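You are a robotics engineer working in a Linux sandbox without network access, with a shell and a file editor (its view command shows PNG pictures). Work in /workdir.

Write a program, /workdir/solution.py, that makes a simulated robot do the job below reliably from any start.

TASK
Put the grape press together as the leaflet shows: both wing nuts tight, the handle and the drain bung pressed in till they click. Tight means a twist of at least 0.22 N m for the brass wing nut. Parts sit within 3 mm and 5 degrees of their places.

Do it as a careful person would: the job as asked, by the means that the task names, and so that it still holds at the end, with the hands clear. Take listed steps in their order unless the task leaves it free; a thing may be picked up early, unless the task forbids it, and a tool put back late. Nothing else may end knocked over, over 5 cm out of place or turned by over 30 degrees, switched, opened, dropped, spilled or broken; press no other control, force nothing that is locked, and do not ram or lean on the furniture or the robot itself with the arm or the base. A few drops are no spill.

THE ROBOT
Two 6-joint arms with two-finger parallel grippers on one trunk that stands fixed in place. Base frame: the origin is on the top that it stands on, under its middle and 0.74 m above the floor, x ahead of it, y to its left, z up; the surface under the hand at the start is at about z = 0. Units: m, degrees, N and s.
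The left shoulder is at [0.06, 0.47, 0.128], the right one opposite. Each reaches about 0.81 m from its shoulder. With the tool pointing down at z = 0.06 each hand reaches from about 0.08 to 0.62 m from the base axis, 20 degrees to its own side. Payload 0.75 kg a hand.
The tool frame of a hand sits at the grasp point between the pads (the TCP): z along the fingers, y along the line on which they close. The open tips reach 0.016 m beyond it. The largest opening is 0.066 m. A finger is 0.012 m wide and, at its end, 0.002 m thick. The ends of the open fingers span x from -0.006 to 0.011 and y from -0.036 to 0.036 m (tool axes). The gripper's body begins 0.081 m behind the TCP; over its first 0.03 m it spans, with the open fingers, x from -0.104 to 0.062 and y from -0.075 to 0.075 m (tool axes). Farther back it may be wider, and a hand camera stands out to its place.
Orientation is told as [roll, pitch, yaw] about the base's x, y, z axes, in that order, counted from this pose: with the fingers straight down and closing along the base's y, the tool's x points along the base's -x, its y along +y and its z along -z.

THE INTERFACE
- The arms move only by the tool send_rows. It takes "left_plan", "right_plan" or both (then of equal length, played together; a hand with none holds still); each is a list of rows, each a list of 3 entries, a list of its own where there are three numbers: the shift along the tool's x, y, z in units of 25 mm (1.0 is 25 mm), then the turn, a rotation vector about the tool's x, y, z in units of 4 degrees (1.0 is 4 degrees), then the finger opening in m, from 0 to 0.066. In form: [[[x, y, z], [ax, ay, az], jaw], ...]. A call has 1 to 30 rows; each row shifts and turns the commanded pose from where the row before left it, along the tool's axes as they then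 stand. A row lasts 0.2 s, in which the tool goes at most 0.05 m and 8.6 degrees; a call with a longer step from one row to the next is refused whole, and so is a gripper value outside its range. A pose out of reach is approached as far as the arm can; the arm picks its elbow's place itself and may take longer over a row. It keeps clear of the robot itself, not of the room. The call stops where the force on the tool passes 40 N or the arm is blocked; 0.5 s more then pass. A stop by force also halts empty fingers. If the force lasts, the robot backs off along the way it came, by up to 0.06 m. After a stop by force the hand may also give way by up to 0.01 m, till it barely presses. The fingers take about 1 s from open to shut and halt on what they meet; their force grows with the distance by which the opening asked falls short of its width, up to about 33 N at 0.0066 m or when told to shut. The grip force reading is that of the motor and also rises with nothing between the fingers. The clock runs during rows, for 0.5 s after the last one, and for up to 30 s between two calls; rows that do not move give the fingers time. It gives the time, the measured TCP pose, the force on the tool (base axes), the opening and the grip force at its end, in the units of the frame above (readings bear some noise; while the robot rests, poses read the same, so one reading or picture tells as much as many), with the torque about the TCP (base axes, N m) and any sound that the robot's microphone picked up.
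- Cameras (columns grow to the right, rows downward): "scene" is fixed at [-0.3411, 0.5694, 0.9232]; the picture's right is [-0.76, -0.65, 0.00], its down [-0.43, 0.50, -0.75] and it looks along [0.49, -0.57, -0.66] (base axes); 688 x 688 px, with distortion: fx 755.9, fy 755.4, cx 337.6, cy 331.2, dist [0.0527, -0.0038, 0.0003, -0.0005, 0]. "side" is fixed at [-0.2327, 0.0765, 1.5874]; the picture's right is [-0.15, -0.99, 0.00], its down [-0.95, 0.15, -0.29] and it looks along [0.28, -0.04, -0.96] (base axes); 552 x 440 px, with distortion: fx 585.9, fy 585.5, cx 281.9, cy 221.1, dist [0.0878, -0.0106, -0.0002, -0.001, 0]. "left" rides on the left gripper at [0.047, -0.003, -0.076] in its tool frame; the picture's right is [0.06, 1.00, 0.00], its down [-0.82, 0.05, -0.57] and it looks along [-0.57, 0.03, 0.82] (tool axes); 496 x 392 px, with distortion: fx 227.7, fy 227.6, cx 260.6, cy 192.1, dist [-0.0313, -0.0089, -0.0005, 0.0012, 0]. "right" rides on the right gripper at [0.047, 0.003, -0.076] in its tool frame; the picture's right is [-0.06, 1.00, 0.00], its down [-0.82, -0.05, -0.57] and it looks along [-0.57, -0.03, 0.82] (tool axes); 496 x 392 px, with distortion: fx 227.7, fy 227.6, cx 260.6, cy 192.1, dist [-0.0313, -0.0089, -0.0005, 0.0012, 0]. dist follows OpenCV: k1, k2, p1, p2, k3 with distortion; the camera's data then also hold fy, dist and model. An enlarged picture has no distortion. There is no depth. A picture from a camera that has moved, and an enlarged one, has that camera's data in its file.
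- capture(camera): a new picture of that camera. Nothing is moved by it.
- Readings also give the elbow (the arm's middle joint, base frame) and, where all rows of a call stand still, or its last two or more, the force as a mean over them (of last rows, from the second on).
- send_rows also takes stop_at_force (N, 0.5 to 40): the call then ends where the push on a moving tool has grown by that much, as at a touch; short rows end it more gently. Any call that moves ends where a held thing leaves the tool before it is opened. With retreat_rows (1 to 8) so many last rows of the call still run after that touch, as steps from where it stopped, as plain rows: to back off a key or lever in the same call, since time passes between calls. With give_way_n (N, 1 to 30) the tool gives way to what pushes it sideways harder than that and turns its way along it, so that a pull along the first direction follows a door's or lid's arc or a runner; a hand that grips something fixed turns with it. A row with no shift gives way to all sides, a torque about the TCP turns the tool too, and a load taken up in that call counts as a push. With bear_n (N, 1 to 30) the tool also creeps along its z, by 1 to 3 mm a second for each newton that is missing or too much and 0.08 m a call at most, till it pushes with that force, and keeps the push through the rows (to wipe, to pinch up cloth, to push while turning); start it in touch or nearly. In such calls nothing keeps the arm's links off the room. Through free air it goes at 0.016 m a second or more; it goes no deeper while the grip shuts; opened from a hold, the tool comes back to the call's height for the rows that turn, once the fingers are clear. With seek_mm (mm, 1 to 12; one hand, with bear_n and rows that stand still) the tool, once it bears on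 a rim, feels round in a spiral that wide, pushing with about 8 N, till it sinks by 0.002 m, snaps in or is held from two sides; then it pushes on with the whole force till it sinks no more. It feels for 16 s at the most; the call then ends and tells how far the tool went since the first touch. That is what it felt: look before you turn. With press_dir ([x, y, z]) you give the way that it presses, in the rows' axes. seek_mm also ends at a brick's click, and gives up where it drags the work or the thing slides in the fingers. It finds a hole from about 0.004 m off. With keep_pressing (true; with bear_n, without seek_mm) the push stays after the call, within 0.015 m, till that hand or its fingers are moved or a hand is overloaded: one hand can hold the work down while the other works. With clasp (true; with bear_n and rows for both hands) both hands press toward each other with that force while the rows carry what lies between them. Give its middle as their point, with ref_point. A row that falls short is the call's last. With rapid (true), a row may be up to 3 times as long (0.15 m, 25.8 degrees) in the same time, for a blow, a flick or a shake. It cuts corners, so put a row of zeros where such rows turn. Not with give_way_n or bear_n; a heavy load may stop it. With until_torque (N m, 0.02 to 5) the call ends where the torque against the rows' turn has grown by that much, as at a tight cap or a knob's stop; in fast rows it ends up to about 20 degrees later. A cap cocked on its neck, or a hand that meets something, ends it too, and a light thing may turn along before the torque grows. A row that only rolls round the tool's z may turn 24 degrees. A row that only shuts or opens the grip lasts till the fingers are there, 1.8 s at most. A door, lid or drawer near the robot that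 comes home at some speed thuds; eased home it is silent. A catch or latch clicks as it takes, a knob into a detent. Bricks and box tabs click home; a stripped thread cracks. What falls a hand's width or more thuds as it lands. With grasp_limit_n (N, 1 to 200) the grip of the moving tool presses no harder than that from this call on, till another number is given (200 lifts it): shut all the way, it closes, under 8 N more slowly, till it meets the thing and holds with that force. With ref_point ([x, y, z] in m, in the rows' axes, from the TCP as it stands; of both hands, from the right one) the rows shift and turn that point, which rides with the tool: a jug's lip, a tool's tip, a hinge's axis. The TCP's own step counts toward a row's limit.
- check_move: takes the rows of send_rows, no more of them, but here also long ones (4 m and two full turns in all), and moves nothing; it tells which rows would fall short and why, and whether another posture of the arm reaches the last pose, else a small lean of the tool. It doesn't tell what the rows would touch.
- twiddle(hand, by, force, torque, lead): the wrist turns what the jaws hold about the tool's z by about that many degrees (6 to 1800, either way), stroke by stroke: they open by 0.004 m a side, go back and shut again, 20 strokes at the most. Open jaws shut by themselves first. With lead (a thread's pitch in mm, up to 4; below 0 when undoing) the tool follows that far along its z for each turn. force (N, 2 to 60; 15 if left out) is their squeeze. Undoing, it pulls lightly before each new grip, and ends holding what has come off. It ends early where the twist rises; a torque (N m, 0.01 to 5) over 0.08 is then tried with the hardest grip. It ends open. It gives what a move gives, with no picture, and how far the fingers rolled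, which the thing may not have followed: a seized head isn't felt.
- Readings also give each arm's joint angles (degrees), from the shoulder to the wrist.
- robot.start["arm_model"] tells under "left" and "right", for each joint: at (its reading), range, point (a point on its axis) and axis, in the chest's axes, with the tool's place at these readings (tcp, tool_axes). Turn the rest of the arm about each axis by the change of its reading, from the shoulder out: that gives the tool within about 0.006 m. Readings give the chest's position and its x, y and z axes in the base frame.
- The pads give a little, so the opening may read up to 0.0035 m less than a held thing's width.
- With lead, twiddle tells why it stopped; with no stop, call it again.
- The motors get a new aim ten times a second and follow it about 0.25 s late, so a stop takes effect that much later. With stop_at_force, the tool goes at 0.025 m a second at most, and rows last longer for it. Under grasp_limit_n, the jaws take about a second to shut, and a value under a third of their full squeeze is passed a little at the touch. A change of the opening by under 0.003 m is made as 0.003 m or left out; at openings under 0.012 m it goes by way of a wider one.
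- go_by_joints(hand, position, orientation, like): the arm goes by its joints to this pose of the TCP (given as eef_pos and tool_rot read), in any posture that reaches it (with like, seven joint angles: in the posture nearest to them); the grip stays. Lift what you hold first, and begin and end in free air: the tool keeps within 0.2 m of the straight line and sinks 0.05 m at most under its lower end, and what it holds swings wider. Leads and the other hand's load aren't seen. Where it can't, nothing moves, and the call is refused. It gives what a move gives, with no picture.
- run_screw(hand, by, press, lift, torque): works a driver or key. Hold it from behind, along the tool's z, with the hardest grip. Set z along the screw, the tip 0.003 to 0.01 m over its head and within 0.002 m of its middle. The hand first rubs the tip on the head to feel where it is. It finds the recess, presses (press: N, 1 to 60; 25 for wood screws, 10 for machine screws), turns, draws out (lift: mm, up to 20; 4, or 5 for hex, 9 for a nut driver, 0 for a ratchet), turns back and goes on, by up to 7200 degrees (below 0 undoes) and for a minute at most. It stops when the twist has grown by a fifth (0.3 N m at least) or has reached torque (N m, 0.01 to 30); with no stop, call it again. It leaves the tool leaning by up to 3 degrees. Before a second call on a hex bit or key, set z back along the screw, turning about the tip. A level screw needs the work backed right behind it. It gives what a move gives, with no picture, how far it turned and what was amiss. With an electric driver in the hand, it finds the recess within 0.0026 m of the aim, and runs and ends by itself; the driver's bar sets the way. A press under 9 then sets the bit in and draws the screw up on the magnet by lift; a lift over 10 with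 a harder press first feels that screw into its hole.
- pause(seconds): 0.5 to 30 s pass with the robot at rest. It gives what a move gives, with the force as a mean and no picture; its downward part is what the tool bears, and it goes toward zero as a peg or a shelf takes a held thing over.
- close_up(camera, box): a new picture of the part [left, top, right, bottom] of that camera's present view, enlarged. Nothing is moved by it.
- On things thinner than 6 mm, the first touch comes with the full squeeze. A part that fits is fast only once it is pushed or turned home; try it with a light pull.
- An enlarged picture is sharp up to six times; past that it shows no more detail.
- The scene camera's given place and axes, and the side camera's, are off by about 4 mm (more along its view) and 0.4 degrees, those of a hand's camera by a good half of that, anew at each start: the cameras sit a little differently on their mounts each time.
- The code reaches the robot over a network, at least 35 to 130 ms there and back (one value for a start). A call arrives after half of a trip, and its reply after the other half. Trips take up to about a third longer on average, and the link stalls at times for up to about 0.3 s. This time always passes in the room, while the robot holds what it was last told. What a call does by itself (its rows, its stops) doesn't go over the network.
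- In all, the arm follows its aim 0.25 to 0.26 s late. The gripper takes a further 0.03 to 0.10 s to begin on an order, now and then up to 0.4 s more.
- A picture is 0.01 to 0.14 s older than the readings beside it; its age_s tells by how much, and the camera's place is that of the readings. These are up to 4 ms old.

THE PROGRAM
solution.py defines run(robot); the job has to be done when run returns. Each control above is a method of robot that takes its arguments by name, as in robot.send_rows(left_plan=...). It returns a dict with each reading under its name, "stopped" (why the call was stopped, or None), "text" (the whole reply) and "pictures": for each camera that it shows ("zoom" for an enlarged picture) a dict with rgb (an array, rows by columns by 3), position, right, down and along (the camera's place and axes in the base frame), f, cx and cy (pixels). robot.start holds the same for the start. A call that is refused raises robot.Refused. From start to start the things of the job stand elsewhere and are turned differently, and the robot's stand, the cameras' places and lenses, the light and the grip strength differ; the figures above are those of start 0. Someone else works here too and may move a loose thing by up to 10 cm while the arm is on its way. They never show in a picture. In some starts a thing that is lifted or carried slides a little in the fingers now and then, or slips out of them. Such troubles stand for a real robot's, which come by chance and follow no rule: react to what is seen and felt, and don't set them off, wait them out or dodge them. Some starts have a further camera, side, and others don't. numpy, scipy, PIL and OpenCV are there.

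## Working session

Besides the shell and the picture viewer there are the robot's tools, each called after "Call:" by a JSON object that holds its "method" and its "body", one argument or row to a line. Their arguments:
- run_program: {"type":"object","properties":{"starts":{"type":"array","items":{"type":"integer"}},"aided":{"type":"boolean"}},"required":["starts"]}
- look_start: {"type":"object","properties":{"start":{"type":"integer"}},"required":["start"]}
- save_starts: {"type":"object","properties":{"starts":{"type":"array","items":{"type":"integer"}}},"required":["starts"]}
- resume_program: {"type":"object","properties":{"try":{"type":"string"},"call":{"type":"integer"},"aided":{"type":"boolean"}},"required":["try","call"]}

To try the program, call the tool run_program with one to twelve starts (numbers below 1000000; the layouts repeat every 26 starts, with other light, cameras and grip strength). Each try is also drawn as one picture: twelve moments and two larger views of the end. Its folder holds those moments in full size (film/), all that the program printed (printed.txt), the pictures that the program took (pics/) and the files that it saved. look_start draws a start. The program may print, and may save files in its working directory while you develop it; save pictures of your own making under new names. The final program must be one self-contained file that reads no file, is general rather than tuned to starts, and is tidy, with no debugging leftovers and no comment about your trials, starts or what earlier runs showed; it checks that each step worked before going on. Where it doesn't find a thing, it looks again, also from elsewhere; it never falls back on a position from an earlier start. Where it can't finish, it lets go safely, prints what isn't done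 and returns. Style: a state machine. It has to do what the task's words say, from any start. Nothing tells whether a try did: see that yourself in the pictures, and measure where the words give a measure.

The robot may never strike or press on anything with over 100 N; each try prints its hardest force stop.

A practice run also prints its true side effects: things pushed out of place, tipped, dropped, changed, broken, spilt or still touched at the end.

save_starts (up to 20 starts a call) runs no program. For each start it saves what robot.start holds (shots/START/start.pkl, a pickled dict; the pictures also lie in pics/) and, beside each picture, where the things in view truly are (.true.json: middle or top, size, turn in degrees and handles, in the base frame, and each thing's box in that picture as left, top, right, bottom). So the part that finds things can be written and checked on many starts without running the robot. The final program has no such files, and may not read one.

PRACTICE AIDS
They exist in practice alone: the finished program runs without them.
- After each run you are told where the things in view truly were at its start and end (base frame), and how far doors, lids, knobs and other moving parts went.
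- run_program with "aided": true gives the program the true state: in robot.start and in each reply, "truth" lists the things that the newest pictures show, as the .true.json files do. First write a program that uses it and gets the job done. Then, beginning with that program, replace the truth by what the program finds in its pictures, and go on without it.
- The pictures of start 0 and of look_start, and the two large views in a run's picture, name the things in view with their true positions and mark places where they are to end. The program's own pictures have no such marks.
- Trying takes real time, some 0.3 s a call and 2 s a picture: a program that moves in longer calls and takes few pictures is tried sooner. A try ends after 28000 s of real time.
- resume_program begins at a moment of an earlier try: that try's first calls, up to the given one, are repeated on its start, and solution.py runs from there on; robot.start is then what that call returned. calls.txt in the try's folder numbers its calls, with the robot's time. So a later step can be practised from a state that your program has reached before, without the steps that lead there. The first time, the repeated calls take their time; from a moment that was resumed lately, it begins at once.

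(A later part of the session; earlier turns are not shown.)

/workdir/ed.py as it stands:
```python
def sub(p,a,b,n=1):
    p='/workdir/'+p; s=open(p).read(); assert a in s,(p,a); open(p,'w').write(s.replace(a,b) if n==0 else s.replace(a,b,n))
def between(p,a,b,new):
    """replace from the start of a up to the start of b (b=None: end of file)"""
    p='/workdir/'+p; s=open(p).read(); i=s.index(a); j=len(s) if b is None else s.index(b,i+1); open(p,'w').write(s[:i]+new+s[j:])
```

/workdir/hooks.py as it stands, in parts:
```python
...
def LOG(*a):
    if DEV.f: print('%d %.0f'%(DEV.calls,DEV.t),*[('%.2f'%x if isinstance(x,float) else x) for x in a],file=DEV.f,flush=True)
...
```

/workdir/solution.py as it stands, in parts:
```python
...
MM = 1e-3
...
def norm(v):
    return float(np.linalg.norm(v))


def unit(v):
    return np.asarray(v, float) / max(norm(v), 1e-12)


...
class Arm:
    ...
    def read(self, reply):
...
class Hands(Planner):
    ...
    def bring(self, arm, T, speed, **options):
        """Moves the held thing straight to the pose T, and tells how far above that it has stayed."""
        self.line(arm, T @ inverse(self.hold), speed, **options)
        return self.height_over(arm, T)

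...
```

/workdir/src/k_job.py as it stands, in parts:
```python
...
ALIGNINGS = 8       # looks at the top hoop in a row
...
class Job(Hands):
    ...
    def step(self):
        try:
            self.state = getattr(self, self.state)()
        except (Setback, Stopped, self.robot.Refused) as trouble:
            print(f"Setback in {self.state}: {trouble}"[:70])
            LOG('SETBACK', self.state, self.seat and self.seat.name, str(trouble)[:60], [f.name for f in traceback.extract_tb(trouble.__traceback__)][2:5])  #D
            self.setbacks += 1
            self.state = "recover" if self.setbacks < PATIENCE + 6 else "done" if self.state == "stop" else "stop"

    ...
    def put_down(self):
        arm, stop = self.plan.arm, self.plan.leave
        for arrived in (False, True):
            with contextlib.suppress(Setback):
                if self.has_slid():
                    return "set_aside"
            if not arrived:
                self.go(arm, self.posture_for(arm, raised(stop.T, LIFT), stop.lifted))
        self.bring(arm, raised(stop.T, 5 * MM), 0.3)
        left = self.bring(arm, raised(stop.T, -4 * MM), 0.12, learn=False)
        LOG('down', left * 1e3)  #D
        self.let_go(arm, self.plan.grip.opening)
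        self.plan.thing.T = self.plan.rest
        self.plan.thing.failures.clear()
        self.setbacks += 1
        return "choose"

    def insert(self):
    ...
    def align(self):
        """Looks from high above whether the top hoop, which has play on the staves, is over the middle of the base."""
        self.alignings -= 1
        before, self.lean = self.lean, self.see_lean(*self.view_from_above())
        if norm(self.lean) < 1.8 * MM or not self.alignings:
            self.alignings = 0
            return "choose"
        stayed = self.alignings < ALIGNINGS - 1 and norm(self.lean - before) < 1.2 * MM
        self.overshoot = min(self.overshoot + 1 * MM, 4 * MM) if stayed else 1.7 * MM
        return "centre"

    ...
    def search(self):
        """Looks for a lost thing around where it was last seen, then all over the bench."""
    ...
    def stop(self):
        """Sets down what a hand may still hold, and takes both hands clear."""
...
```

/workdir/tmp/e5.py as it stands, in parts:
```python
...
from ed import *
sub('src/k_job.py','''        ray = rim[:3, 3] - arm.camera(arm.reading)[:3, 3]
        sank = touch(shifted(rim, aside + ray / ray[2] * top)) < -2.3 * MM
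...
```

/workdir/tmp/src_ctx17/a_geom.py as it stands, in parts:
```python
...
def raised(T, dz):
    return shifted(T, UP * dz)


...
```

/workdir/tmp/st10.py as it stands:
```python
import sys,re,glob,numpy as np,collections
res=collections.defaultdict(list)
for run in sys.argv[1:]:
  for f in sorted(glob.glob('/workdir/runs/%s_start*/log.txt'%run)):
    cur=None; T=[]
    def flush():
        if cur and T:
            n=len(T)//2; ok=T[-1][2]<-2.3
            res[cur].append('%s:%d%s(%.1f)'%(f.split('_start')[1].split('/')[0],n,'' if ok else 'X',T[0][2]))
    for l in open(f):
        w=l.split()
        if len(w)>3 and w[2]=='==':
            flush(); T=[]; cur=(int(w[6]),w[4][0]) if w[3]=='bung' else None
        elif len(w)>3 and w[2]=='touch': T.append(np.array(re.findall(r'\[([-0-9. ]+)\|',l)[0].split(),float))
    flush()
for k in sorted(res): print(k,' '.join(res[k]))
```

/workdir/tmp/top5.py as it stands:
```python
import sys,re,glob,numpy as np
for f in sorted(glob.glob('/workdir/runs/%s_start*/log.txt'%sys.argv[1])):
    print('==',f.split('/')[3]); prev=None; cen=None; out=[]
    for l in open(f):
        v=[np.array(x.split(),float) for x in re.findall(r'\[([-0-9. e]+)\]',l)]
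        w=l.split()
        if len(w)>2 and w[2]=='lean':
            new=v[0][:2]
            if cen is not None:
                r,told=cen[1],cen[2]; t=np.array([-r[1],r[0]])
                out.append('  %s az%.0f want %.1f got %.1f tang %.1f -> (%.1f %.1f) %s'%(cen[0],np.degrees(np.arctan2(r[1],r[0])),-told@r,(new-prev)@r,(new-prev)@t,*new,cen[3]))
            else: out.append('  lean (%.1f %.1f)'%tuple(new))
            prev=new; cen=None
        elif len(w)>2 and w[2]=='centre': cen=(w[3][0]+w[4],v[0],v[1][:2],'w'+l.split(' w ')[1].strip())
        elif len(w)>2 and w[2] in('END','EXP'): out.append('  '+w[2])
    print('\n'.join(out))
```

Call:
{"method": "run_program", "body": {
  "starts": [301,302,303,304,279,280,282,283]
}}

```text
start 301: the program ran to its end; ended at 1592 s after 860 calls; force stops 0; side effects: none; picture: runs/059_start301/film.png
truly, at the start (base frame, m): oak stave middle [0.18, 0.162, 0.066], turned -125.0 degrees; oak stave middle [0.222, 0.132, 0.066], turned -125.0 degrees; oak stave middle [0.153, 0.124, 0.066], turned -125.0 degrees; oak stave middle [0.196, 0.094, 0.066], turned -125.0 degrees; oak stave middle [0.127, 0.087, 0.066], turned -125.0 degrees; oak stave middle [0.169, 0.057, 0.066], turned -125.0 degrees; oak stave middle [0.227, -0.246, 0.066], turned -91.0 degrees; oak stave middle [0.279, -0.247, 0.066], turned -91.0 degrees; oak stave middle [0.226, -0.292, 0.066], turned -91.0 degrees; oak stave middle [0.278, -0.293, 0.066], turned -91.0 degrees; oak stave middle [0.225, -0.338, 0.066], turned -91.0 degrees; oak stave middle [0.277, -0.339, 0.066], turned -91.0 degrees; black eared hoop middle [0.407, 0.098, 0.008], turned 91.0 degrees; tinned top hoop middle [0.411, -0.225, 0.01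], turned -102.0 degrees; press follower middle [0.503, -0.432, 0.042], turned 24.0 degrees; red press beam middle [0.431, 0.103, 0.044], turned 114.0 degrees
truly, at the end (base frame, m): oak stave middle [0.239, -0.065, 0.07], turned -165.0 degrees; oak stave middle [0.31, 0.006, 0.07], turned -105.0 degrees; oak stave middle [0.254, -0.091, 0.07], turned -135.0 degrees; oak stave middle [0.28, 0.006, 0.07], turned -75.0 degrees; oak stave middle [0.254, -0.009, 0.07], turned -45.0 degrees; oak stave middle [0.336, -0.009, 0.07], turned -135.0 degrees; oak stave middle [0.28, -0.106, 0.07], turned -105.0 degrees; oak stave middle [0.336, -0.091, 0.07], turned -45.0 degrees; oak stave middle [0.24, -0.035, 0.07], turned -15.0 degrees; oak stave middle [0.35, -0.065, 0.07], turned -15.0 degrees; oak stave middle [0.31, -0.106, 0.07], turned -75.0 degrees; oak stave middle [0.351, -0.035, 0.07], turned 15.0 degrees; black eared hoop middle [0.295, -0.049, 0.07], turned 90.0 degrees; tinned top hoop middle [0.296, -0.05, 0.121], turned -150.0 degrees; press follower middle [0.295, -0.05, 0.072], turned 84.0 degrees; red press beam middle [0.295, -0.05, 0.163], turned -90.0 degrees
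Setback in take: the hand does not get to the stave
Setback in take: the hand does not get to the stave
END 20 t 1592

start 302: the program ran to its end; ended at 1969 s after 1047 calls; force stops 0; side effects: none; picture: runs/059_start302/film.png
truly, at the start (base frame, m): oak stave middle [0.179, 0.321, 0.066], turned -106.0 degrees; oak stave middle [0.229, 0.307, 0.066], turned -106.0 degrees; oak stave middle [0.166, 0.277, 0.066], turned -106.0 degrees; oak stave middle [0.216, 0.262, 0.066], turned -106.0 degrees; oak stave middle [0.153, 0.233, 0.066], turned -106.0 degrees; oak stave middle [0.203, 0.218, 0.066], turned -106.0 degrees; oak stave middle [0.246, -0.1, 0.066], turned -129.0 degrees; oak stave middle [0.286, -0.133, 0.066], turned -129.0 degrees; oak stave middle [0.217, -0.136, 0.066], turned -129.0 degrees; oak stave middle [0.257, -0.169, 0.066], turned -129.0 degrees; oak stave middle [0.188, -0.171, 0.066], turned -129.0 degrees; oak stave middle [0.228, -0.204, 0.066], turned -129.0 degrees; black eared hoop middle [0.402, 0.25, 0.008], turned 106.0 degrees; tinned top hoop middle [0.428, -0.059, 0.01], turned -94.0 degrees; press follower middle [0.429, -0.213, 0.042], turned -88.0 degrees; red press beam middle [0.475, 0.536, 0.044], turned -87.0 degrees
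truly, at the end (base frame, m): oak stave middle [0.31, 0.156, 0.07], turned -105.0 degrees; oak stave middle [0.351, 0.085, 0.07], turned 165.0 degrees; oak stave middle [0.31, 0.044, 0.07], turned -75.0 degrees; oak stave middle [0.336, 0.14, 0.07], turned -135.0 degrees; oak stave middle [0.351, 0.115, 0.07], turned 15.0 degrees; oak stave middle [0.254, 0.059, 0.07], turned -135.0 degrees; oak stave middle [0.28, 0.044, 0.07], turned -105.0 degrees; oak stave middle [0.336, 0.059, 0.07], turned 135.0 degrees; oak stave middle [0.28, 0.156, 0.07], turned -75.0 degrees; oak stave middle [0.254, 0.141, 0.07], turned -45.0 degrees; oak stave middle [0.239, 0.115, 0.07], turned -15.0 degrees; oak stave middle [0.239, 0.085, 0.07], turned 15.0 degrees; black eared hoop middle [0.294, 0.101, 0.07], turned 90.0 degrees; tinned top hoop middle [0.296, 0.1, 0.121], turned -166.0 degrees; press follower middle [0.295, 0.099, 0.072], turned 151.0 degrees; red press beam middle [0.294, 0.1, 0.163], turned -90.0 degrees
Setback in take: the wing nut is not where it was
Setback in take: the hand does not get to the wing nut
END 20 t 1969

start 303: the program ran to its end; ended at 1677 s after 899 calls; force stops 0; side effects: none; picture: runs/059_start303/film.png
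truly, at the start (base frame, m): oak stave middle [0.066, 0.24, 0.066], turned -52.0 degrees; oak stave middle [0.107, 0.272, 0.066], turned -52.0 degrees; oak stave middle [0.094, 0.203, 0.066], turned -52.0 degrees; oak stave middle [0.135, 0.235, 0.066], turned -52.0 degrees; oak stave middle [0.122, 0.167, 0.066], turned -52.0 degrees; oak stave middle [0.163, 0.199, 0.066], turned -52.0 degrees; oak stave middle [0.175, -0.175, 0.066], turned -104.0 degrees; oak stave middle [0.226, -0.188, 0.066], turned -104.0 degrees; oak stave middle [0.164, -0.22, 0.066], turned -104.0 degrees; oak stave middle [0.214, -0.233, 0.066], turned -104.0 degrees; oak stave middle [0.153, -0.265, 0.066], turned -104.0 degrees; oak stave middle [0.203, -0.277, 0.066], turned -104.0 degrees; black eared hoop middle [0.395, 0.215, 0.008], turned -90.0 degrees; tinned top hoop middle [0.429, -0.113, 0.01], turned 74.0 degrees; press follower middle [0.446, -0.29, 0.042], turned -164.0 degrees; red press beam middle [0.504, 0.381, 0.044], turned 93.0 degrees
truly, at the end (base frame, m): oak stave middle [0.254, -0.041, 0.07], turned -135.0 degrees; oak stave middle [0.31, 0.056, 0.07], turned 75.0 degrees; oak stave middle [0.28, 0.056, 0.07], turned -75.0 degrees; oak stave middle [0.336, 0.041, 0.07], turned -135.0 degrees; oak stave middle [0.254, 0.041, 0.07], turned -45.0 degrees; oak stave middle [0.239, -0.015, 0.07], turned -164.0 degrees; oak stave middle [0.28, -0.056, 0.07], turned -105.0 degrees; oak stave middle [0.351, 0.015, 0.07], turned 15.0 degrees; oak stave middle [0.336, -0.041, 0.07], turned -45.0 degrees; oak stave middle [0.31, -0.056, 0.07], turned 105.0 degrees; oak stave middle [0.351, -0.015, 0.07], turned -15.0 degrees; oak stave middle [0.239, 0.015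, 0.07], turned -15.0 degrees; black eared hoop middle [0.295, 0.001, 0.07], turned -90.0 degrees; tinned top hoop middle [0.295, -0.001, 0.121], turned 105.0 degrees; press follower middle [0.295, 0.001, 0.072], turned -90.0 degrees; red press beam middle [0.295, 0.001, 0.163], turned 90.0 degrees
Setback in take: the hand does not get to the wing nut
END 20 t 1676

start 304: the program ran to its end; ended at 1774 s after 890 calls; force stops 0; side effects: none; picture: runs/059_start304/film.png
truly, at the start (base frame, m): oak stave middle [0.162, 0.201, 0.066], turned -122.0 degrees; oak stave middle [0.206, 0.174, 0.066], turned -122.0 degrees; oak stave middle [0.137, 0.162, 0.066], turned -122.0 degrees; oak stave middle [0.182, 0.135, 0.066], turned -122.0 degrees; oak stave middle [0.113, 0.123, 0.066], turned -122.0 degrees; oak stave middle [0.157, 0.096, 0.066], turned -122.0 degrees; oak stave middle [0.169, -0.096, 0.066], turned -83.0 degrees; oak stave middle [0.221, -0.09, 0.066], turned -83.0 degrees; oak stave middle [0.174, -0.142, 0.066], turned -83.0 degrees; oak stave middle [0.226, -0.136, 0.066], turned -83.0 degrees; oak stave middle [0.18, -0.187, 0.066], turned -83.0 degrees; oak stave middle [0.231, -0.181, 0.066], turned -83.0 degrees; black eared hoop middle [0.395, 0.215, 0.008], turned -90.0 degrees; tinned top hoop middle [0.391, -0.122, 0.01], turned -4.0 degrees; press follower middle [0.336, -0.327, 0.042], turned 100.0 degrees; red press beam middle [0.346, 0.139, 0.044], turned -97.0 degrees
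truly, at the end (base frame, m): oak stave middle [0.336, 0.041, 0.07], turned -136.0 degrees; oak stave middle [0.239, -0.015, 0.07], turned -165.0 degrees; oak stave middle [0.28, 0.056, 0.07], turned -75.0 degrees; oak stave middle [0.31, 0.056, 0.07], turned -105.0 degrees; oak stave middle [0.254, 0.041, 0.07], turned -45.0 degrees; oak stave middle [0.255, -0.04, 0.07], turned -135.0 degrees; oak stave middle [0.336, -0.041, 0.07], turned -45.0 degrees; oak stave middle [0.28, -0.056, 0.07], turned -105.0 degrees; oak stave middle [0.351, 0.015, 0.07], turned 15.0 degrees; oak stave middle [0.31, -0.056, 0.07], turned 105.0 degrees; oak stave middle [0.35, -0.015, 0.07], turned -15.0 degrees; oak stave middle [0.239, 0.015, 0.07], turned -15.0 degrees; black eared hoop middle [0.296, 0.001, 0.07], turned -90.0 degrees; tinned top hoop middle [0.294, 0.0, 0.121], turned -6.0 degrees; press follower middle [0.296, 0.001, 0.072], turned 176.0 degrees; red press beam middle [0.295, -0.001, 0.163], turned 90.0 degrees
Setback in take: the hand does not get to the stave
END 20 t 1774

start 279: the program ran to its end; ended at 1782 s after 951 calls; force stops 0; side effects: none; picture: runs/059_start279/film.png
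truly, at the start (base frame, m): oak stave middle [0.176, 0.321, 0.066], turned -115.0 degrees; oak stave middle [0.223, 0.299, 0.066], turned -115.0 degrees; oak stave middle [0.156, 0.279, 0.066], turned -115.0 degrees; oak stave middle [0.203, 0.257, 0.066], turned -115.0 degrees; oak stave middle [0.137, 0.238, 0.066], turned -115.0 degrees; oak stave middle [0.184, 0.215, 0.066], turned -115.0 degrees; oak stave middle [0.178, -0.082, 0.066], turned -104.0 degrees; oak stave middle [0.228, -0.094, 0.066], turned -104.0 degrees; oak stave middle [0.167, -0.126, 0.066], turned -104.0 degrees; oak stave middle [0.217, -0.139, 0.066], turned -104.0 degrees; oak stave middle [0.156, -0.171, 0.066], turned -104.0 degrees; oak stave middle [0.207, -0.183, 0.066], turned -104.0 degrees; black eared hoop middle [0.419, 0.257, 0.008], turned 86.0 degrees; tinned top hoop middle [0.355, -0.163, 0.01], turned -84.0 degrees; press follower middle [0.335, -0.331, 0.042], turned 84.0 degrees; red press beam middle [0.487, 0.424, 0.044], turned -176.0 degrees
truly, at the end (base frame, m): oak stave middle [0.336, 0.059, 0.07], turned -45.0 degrees; oak stave middle [0.351, 0.085, 0.07], turned 165.0 degrees; oak stave middle [0.31, 0.044, 0.07], turned -75.0 degrees; oak stave middle [0.336, 0.141, 0.07], turned -135.0 degrees; oak stave middle [0.351, 0.115, 0.07], turned 15.0 degrees; oak stave middle [0.254, 0.059, 0.07], turned -135.0 degrees; oak stave middle [0.28, 0.044, 0.07], turned -105.0 degrees; oak stave middle [0.28, 0.156, 0.07], turned -75.0 degrees; oak stave middle [0.31, 0.156, 0.07], turned 75.0 degrees; oak stave middle [0.239, 0.115, 0.07], turned -15.0 degrees; oak stave middle [0.254, 0.141, 0.07], turned -45.0 degrees; oak stave middle [0.239, 0.085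, 0.07], turned 15.0 degrees; black eared hoop middle [0.295, 0.101, 0.07], turned 90.0 degrees; tinned top hoop middle [0.295, 0.099, 0.121], turned 112.0 degrees; press follower middle [0.294, 0.098, 0.072], turned 69.0 degrees; red press beam middle [0.294, 0.101, 0.163], turned -90.0 degrees
Setback in take: the wing nut lies another way
END 20 t 1782

start 280: the program ran to its end; ended at 2057 s after 1045 calls; force stops 0; side effects: none; picture: runs/059_start280/film.png
truly, at the start (base frame, m): oak stave middle [0.115, 0.268, 0.066], turned -70.0 degrees; oak stave middle [0.163, 0.286, 0.066], turned -70.0 degrees; oak stave middle [0.13, 0.225, 0.066], turned -70.0 degrees; oak stave middle [0.179, 0.243, 0.066], turned -70.0 degrees; oak stave middle [0.146, 0.181, 0.066], turned -70.0 degrees; oak stave middle [0.195, 0.199, 0.066], turned -70.0 degrees; oak stave middle [0.262, -0.11, 0.066], turned -112.0 degrees; oak stave middle [0.31, -0.13, 0.066], turned -112.0 degrees; oak stave middle [0.244, -0.153, 0.066], turned -112.0 degrees; oak stave middle [0.292, -0.172, 0.066], turned -112.0 degrees; oak stave middle [0.227, -0.195, 0.066], turned -112.0 degrees; oak stave middle [0.275, -0.215, 0.066], turned -112.0 degrees; black eared hoop middle [0.363, 0.33, 0.008], turned -74.0 degrees; tinned top hoop middle [0.509, -0.213, 0.01], turned 114.0 degrees; press follower middle [0.468, -0.392, 0.042], turned 73.0 degrees; red press beam middle [0.198, 0.587, 0.044], turned -53.0 degrees
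truly, at the end (base frame, m): oak stave middle [0.336, 0.141, 0.07], turned -135.0 degrees; oak stave middle [0.254, 0.059, 0.07], turned -135.0 degrees; oak stave middle [0.351, 0.115, 0.07], turned 15.0 degrees; oak stave middle [0.336, 0.059, 0.07], turned 135.0 degrees; oak stave middle [0.31, 0.156, 0.07], turned 75.0 degrees; oak stave middle [0.31, 0.045, 0.07], turned 105.0 degrees; oak stave middle [0.28, 0.156, 0.07], turned -75.0 degrees; oak stave middle [0.28, 0.044, 0.07], turned -105.0 degrees; oak stave middle [0.254, 0.141, 0.07], turned -45.0 degrees; oak stave middle [0.351, 0.085, 0.07], turned -15.0 degrees; oak stave middle [0.239, 0.115, 0.07], turned -15.0 degrees; oak stave middle [0.239, 0.085, 0.07], turned 15.0 degrees; black eared hoop middle [0.295, 0.099, 0.07], turned -90.0 degrees; tinned top hoop middle [0.295, 0.1, 0.121], turned -143.0 degrees; press follower middle [0.295, 0.1, 0.072], turned 76.0 degrees; red press beam middle [0.296, 0.1, 0.163], turned 90.0 degrees
END 20 t 2057

start 282: the program ran to its end; ended at 1981 s after 1031 calls; force stops 0; side effects: none; picture: runs/059_start282/film.png
truly, at the start (base frame, m): oak stave middle [0.127, 0.321, 0.066], turned -79.0 degrees; oak stave middle [0.178, 0.332, 0.066], turned -79.0 degrees; oak stave middle [0.137, 0.276, 0.066], turned -79.0 degrees; oak stave middle [0.188, 0.287, 0.066], turned -79.0 degrees; oak stave middle [0.146, 0.231, 0.066], turned -79.0 degrees; oak stave middle [0.197, 0.241, 0.066], turned -79.0 degrees; oak stave middle [0.227, -0.115, 0.066], turned -86.0 degrees; oak stave middle [0.279, -0.112, 0.066], turned -86.0 degrees; oak stave middle [0.23, -0.161, 0.066], turned -86.0 degrees; oak stave middle [0.282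, -0.158, 0.066], turned -86.0 degrees; oak stave middle [0.233, -0.207, 0.066], turned -86.0 degrees; oak stave middle [0.285, -0.203, 0.066], turned -86.0 degrees; black eared hoop middle [0.412, 0.221, 0.008], turned -96.0 degrees; tinned top hoop middle [0.422, -0.086, 0.01], turned 13.0 degrees; press follower middle [0.496, -0.343, 0.042], turned -57.0 degrees; red press beam middle [0.43, 0.23, 0.044], turned -98.0 degrees
truly, at the end (base frame, m): oak stave middle [0.31, 0.044, 0.07], turned -76.0 degrees; oak stave middle [0.336, 0.059, 0.07], turned -45.0 degrees; oak stave middle [0.336, 0.141, 0.07], turned -135.0 degrees; oak stave middle [0.351, 0.115, 0.07], turned -165.0 degrees; oak stave middle [0.28, 0.156, 0.07], turned -75.0 degrees; oak stave middle [0.254, 0.059, 0.07], turned -135.0 degrees; oak stave middle [0.31, 0.156, 0.07], turned 75.0 degrees; oak stave middle [0.28, 0.044, 0.07], turned -105.0 degrees; oak stave middle [0.254, 0.141, 0.07], turned -45.0 degrees; oak stave middle [0.239, 0.115, 0.07], turned -15.0 degrees; oak stave middle [0.351, 0.085, 0.07], turned 165.0 degrees; oak stave middle [0.239, 0.085, 0.07], turned 15.0 degrees; black eared hoop middle [0.295, 0.101, 0.07], turned -90.0 degrees; tinned top hoop middle [0.295, 0.1, 0.121], turned 42.0 degrees; press follower middle [0.294, 0.101, 0.072], turned -161.0 degrees; red press beam middle [0.295, 0.1, 0.163], turned -90.0 degrees
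END 20 t 1981

start 283: the program ran to its end; ended at 1797 s after 949 calls; force stops 0; side effects: none; picture: runs/059_start283/film.png
truly, at the start (base frame, m): oak stave middle [0.166, 0.351, 0.066], turned -98.0 degrees; oak stave middle [0.217, 0.343, 0.066], turned -98.0 degrees; oak stave middle [0.16, 0.305, 0.066], turned -98.0 degrees; oak stave middle [0.211, 0.298, 0.066], turned -98.0 degrees; oak stave middle [0.153, 0.259, 0.066], turned -98.0 degrees; oak stave middle [0.205, 0.252, 0.066], turned -98.0 degrees; oak stave middle [0.099, -0.082, 0.066], turned -87.0 degrees; oak stave middle [0.151, -0.079, 0.066], turned -87.0 degrees; oak stave middle [0.101, -0.127, 0.066], turned -87.0 degrees; oak stave middle [0.153, -0.125, 0.066], turned -87.0 degrees; oak stave middle [0.104, -0.173, 0.066], turned -87.0 degrees; oak stave middle [0.156, -0.171, 0.066], turned -87.0 degrees; black eared hoop middle [0.421, 0.278, 0.008], turned -83.0 degrees; tinned top hoop middle [0.436, -0.105, 0.01], turned -97.0 degrees; press follower middle [0.468, -0.281, 0.042], turned -35.0 degrees; red press beam middle [0.491, 0.456, 0.044], turned -91.0 degrees
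truly, at the end (base frame, m): oak stave middle [0.31, 0.044, 0.07], turned -75.0 degrees; oak stave middle [0.336, 0.141, 0.07], turned -135.0 degrees; oak stave middle [0.336, 0.059, 0.07], turned -45.0 degrees; oak stave middle [0.254, 0.059, 0.07], turned -135.0 degrees; oak stave middle [0.351, 0.115, 0.07], turned 15.0 degrees; oak stave middle [0.28, 0.156, 0.07], turned -75.0 degrees; oak stave middle [0.239, 0.085, 0.07], turned -165.0 degrees; oak stave middle [0.28, 0.044, 0.07], turned -105.0 degrees; oak stave middle [0.254, 0.141, 0.07], turned -45.0 degrees; oak stave middle [0.31, 0.156, 0.07], turned 76.0 degrees; oak stave middle [0.24, 0.115, 0.07], turned -15.0 degrees; oak stave middle [0.351, 0.085, 0.07], turned 165.0 degrees; black eared hoop middle [0.295, 0.1, 0.07], turned -90.0 degrees; tinned top hoop middle [0.295, 0.099, 0.121], turned -23.0 degrees; press follower middle [0.296, 0.099, 0.072], turned 85.0 degrees; red press beam middle [0.295, 0.1, 0.163], turned -90.0 degrees
Setback in take: the wing nut lies another way
END 20 t 1796
```

```bash
cd /workdir; cp -r src tmp/src_ctx17; ./py tmp/top5.py 059 | cut -c1-60 | grep -v "lean (" ; ./py tmp/st10.py 059; cat build.py; python3 build.py final; wc solution.py; grep -n "#" solution.py | cut -c1-150; head -24 solution.py
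```

```text
== 059_start279
  END
== 059_start280
  END
== 059_start282
  l4 az-120 want -3.5 got -1.8 tang -1.9 -> (-1.4 -1.1) w15.
  l1 az30 want 1.8 got -0.0 tang -0.3 -> (-1.3 -1.4) w16.10 
  l1 az30 want 1.8 got 0.1 tang 1.7 -> (-2.0 0.1) w16.10 0.1
  l1 az-15 want 2.0 got 0.9 tang -1.5 -> (-1.5 -1.5) w16.50 
  l1 az30 want 2.1 got 0.3 tang -0.6 -> (-1.0 -1.9) w16.30 0
  l1 az45 want 2.1 got 0.3 tang -0.4 -> (-0.5 -2.0) w16.30 0
  l4 az-120 want -2.0 got -1.2 tang -0.5 -> (-0.3 -0.7) w16.
  END
== 059_start283
  END
== 059_start301
  END
== 059_start302
  l1 az118 want 1.9 got 0.0 tang 0.3 -> (0.0 -2.1) w16.20 1.
  l4 az-107 want -2.0 got -1.1 tang 0.3 -> (0.6 -1.2) w16.50
  END
== 059_start303
  END
== 059_start304
  l1 az46 want 3.0 got 2.2 tang 0.1 -> (-0.8 -0.4) w16.00 0.
  r11 az-134 want -1.6 got -0.2 tang -2.1 -> (-1.9 -0.2) w17
  l6 az167 want -1.8 got -1.2 tang -0.1 -> (-0.7 -0.4) w16.7
  END
(0, 'l') 283:4(-0.8)
(0, 'r') 282:2(1.7)
(1, 'r') 302:3(-0.3) 303:1(4.2) 304:1(2.6)
(2, 'r') 279:2(1.2) 280:1(2.2)
(5, 'r') 301:2(0.4)
import glob,sys,re
def text(): return ''.join(open(f).read() for f in sorted(glob.glob('/workdir/src/*.py')))
if __name__=='__main__':
    t=text(); hooks=open('/workdir/hooks.py').read()
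    open('/workdir/core.py','w').write(t+hooks)
    if len(sys.argv)>1:
        if sys.argv[1]=='final': out=''.join(l for l in t.splitlines(True) if not l.rstrip().endswith('#D'))
        else: out=t+hooks+open(sys.argv[1]).read()
        open('/workdir/solution.py','w').write(out)
  2785  18080 139772 solution.py
26:# ---------------------------------------------------------------- poses
120:# ---------------------------------------------------------------- meshes and solids
266:# ---------------------------------------------------------------- the parts (sizes in mm)
546:# ---------------------------------------------------------------- pictures
644:NEAREST = 0.03      # edges are cut off at this depth
720:GLOSS = np.full(7, 0.1)      # what an edge counts for where its colour is off, as in a highlight
886:# ---------------------------------------------------------------- the arms
896:SAG = np.array([0, 0.2, 0.1, 0.9, 0.8, 0]) * DEG           # per N m of the arm's own weight
897:GIVE = np.array([0.42, 0.42, 0.25, 1.5, 1.5, 2.0]) * DEG   # per N m of load
899:PLAY_GROWTH = np.array([0, 0.1, 0.08, 0, 0, 0]) * DEG      # per N m
900:CREEP = np.array([0.1, 0.14, 0.12, 0.2, 0.15, 0.22]) * DEG  # per second, at full play
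954:    # kinematics
1025:    # readings
1075:    # moves
1238:# ---------------------------------------------------------------- clearance and paths
1350:LEVERS = np.array([0.45, 0.45, 0.35, 0.2, 0.25, 0.1])     # how far each joint moves the hand, in m per radian
1411:# ---------------------------------------------------------------- finding things on the bench
1515:# ---------------------------------------------------------------- calibration
1595:# ---------------------------------------------------------------- the work cell
1733:# ---------------------------------------------------------------- planning a transfer
1946:# ---------------------------------------------------------------- taking, carrying and leaving things
2020:    # looking closely
2117:    # taking and leaving
2173:# ---------------------------------------------------------------- the state machine
2177:LEDGES = [(STAVE, STAVE_TOP_Z), (BEAM, SHOULDER_Z + 16)]      # parts of the press on which a dropped part may land
2178:TIGHT = 0.22        # N m
2179:ALIGNINGS = 8       # looks at the top hoop in a row
2180:PATIENCE = 15       # setbacks and detours at one seat
2580:    # wing nuts
2661:    # setbacks
"""Assembles the grape press with both arms.

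The program is a state machine.  Every part is found by fitting a small mesh
model to the pictures.  The hand cameras' views of the bolted base calibrate
each arm, and a friction model of the joints lets it stop where it is wanted.
"""
import contextlib
import copy
import itertools
import math
from collections import Counter

import cv2
import numpy as np
from scipy.ndimage import distance_transform_edt
from scipy.optimize import linear_sum_assignment
from scipy.spatial import ConvexHull
from scipy.spatial.transform import Rotation

MM = 1e-3
DEG = math.pi / 180
UP = np.array([0.0, 0.0, 1.0])
HANDS = ("left", "right")
```

```bash
cd /workdir; cat > tmp/e6.py <<'E'
import sys; sys.path.insert(0,'/workdir')
from ed import *
sub('src/k_job.py','stayed = self.alignings < ALIGNINGS - 1 and norm(self.lean - before) < 1.2 * MM','stayed = self.alignings < ALIGNINGS - 1 and self.lean @ unit(before) > norm(before) - 1 * MM')
sub('src/k_job.py','except (Setback, Stopped, self.robot.Refused) as trouble:','except (Setback, Stopped, ValueError, self.robot.Refused) as trouble:')
E
python3 tmp/e6.py; python3 build.py final; cat > tmp/lint.py <<'E'
import ast,builtins,re,symtable
src=open('/workdir/solution.py').read(); tree=ast.parse(src)
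top=symtable.symtable(src,'s','exec'); defined={s.get_name() for s in top.get_symbols() if s.is_assigned() or s.is_imported() or s.is_namespace()}
def walk(t):
    for s in t.get_symbols():
        if s.is_global() and s.is_referenced() and s.get_name() not in defined and not hasattr(builtins,s.get_name()): print('UNDEFINED',s.get_name(),t.get_name())
        if t.get_type()=='function' and s.is_local() and s.is_assigned() and not s.is_referenced() and not s.is_parameter() and s.get_name()!='_' and not any(s.get_name() in [x.get_name() for x in c.get_symbols()] for c in t.get_children()): print('unused local',s.get_name(),t.get_name())
    for c in t.get_children(): walk(c)
walk(top)
words=re.findall(r'\w+',src); import collections; n=collections.Counter(words)
print('unused top:',[d for d in defined if n[d]<2])
print('unused methods:',[f.name for c in ast.walk(tree) if isinstance(c,ast.ClassDef) for f in c.body if isinstance(f,ast.FunctionDef) and n[f.name]<2 and not f.name.startswith('__')])
print('attrs once:',sorted({a.attr for a in ast.walk(tree) if isinstance(a,ast.Attribute) and isinstance(a.ctx,ast.Store) and n[a.attr]<2}))
for f in ast.walk(tree):
    if isinstance(f,ast.FunctionDef):
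        names={x.id for x in ast.walk(f) if isinstance(x,ast.Name)}
        for a in f.args.args:
            if a.arg not in names and a.arg!='self': print('unused arg',f.name,a.arg)
print('long',[(i+1,len(l)) for i,l in enumerate(src.splitlines()) if len(l)>135])
print([l.strip() for l in src.splitlines() if re.search(r'\bopen\(|print\(|pickle|truth|\bos\.',l)])
E
python3 tmp/lint.py; sed -n '/def open_to_look/,+0p;/^def unit/,+3p' solution.py
```

```text
unused local slot base_kind
unused local y nut_kind
unused local barrel handle_kind
unused local marks paced
unused local before send
unused local y0 finger_balls
unused local y1 finger_balls
unused local y seen_from_above
unused local weight seen_from_above
unused local points check
unused local cov check
unused local T find_base
unused local view find_base
unused local worth calibrate
unused local open_hand best_stop
unused local shut_hand best_stop
unused local filled parts_to_come
unused local poses takes
unused local balls room_at
unused local z room_at
unused local takes share_out
unused local left put_down
unused local solids centre
unused local point way_to_press
unused local leaning over_nut
unused local middle likely_poses
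unused top: ['run', 'tilt_of']
unused methods: ['project']
attrs once: []
long []
['print(f"Setback in {self.state}: {trouble}"[:70])', 'print("Not done:", seat.name)', 'print("Not done: centring the top hoop")']
def unit(v):
    return np.asarray(v, float) / max(norm(v), 1e-12)


    def open_to_look(self, arm):
```

```bash
cd /workdir; grep -n "def tilt_of" -B1 -A4 src/*.py; grep -n "def project" -B1 -A5 src/*.py; cat >> tmp/lint.py <<'E'
for f in ast.walk(tree):
    if isinstance(f,ast.FunctionDef):
        st={x.id for x in ast.walk(f) if isinstance(x,ast.Name) and isinstance(x.ctx,ast.Store)}; ld={x.id for x in ast.walk(f) if isinstance(x,ast.Name) and isinstance(x.ctx,ast.Load)}
        if st-ld-{'_'}: print('REALLY unused',f.name,st-ld-{'_'})
E
python3 tmp/lint.py | grep REALLY
```

```text
src/a_geom.py-103-
src/a_geom.py:104:def tilt_of(T):
src/a_geom.py-105-    return math.acos(min(1.0, max(-1.0, T[2, 2])))
src/a_geom.py-106-
src/a_geom.py-107-
src/a_geom.py-108-def wrap(a, period=2 * math.pi):
src/d_vision.py-62-
src/d_vision.py:63:    def project(self, points):
src/d_vision.py-64-        return self.pixels(place(inverse(self.camera), points))
src/d_vision.py-65-
src/d_vision.py-66-    def inside(self, uv, border=0.0):
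src/d_vision.py-67-        return np.all((uv >= border) & (uv <= self.size - 1 - border), axis=-1)
src/d_vision.py-68-
REALLY unused put_down {'left'}
```

```bash
cd /workdir; cat > tmp/e7.py <<'E'
import sys; sys.path.insert(0,'/workdir')
from ed import *
between('src/a_geom.py','def tilt_of','def wrap','')
between('src/d_vision.py','    def project','    def inside','')
sub('src/k_job.py','''        left = self.bring(arm, raised(stop.T, -4 * MM), 0.12, learn=False)
        LOG('down', left * 1e3)  #D
''','''        self.bring(arm, raised(stop.T, -4 * MM), 0.12, learn=False)
''')
E
python3 tmp/e7.py; grep -n "tilt_of\|\.project(" hooks.py src/*.py; python3 build.py final; python3 tmp/lint.py | grep -v "unused local"; ./py -c "import solution; print(len(solution.SEATS))"; cp solution.py tmp/final_a.py
```

```text
unused top: ['run']
unused methods: []
attrs once: []
long []
['print(f"Setback in {self.state}: {trouble}"[:70])', 'print("Not done:", seat.name)', 'print("Not done: centring the top hoop")']
20
```

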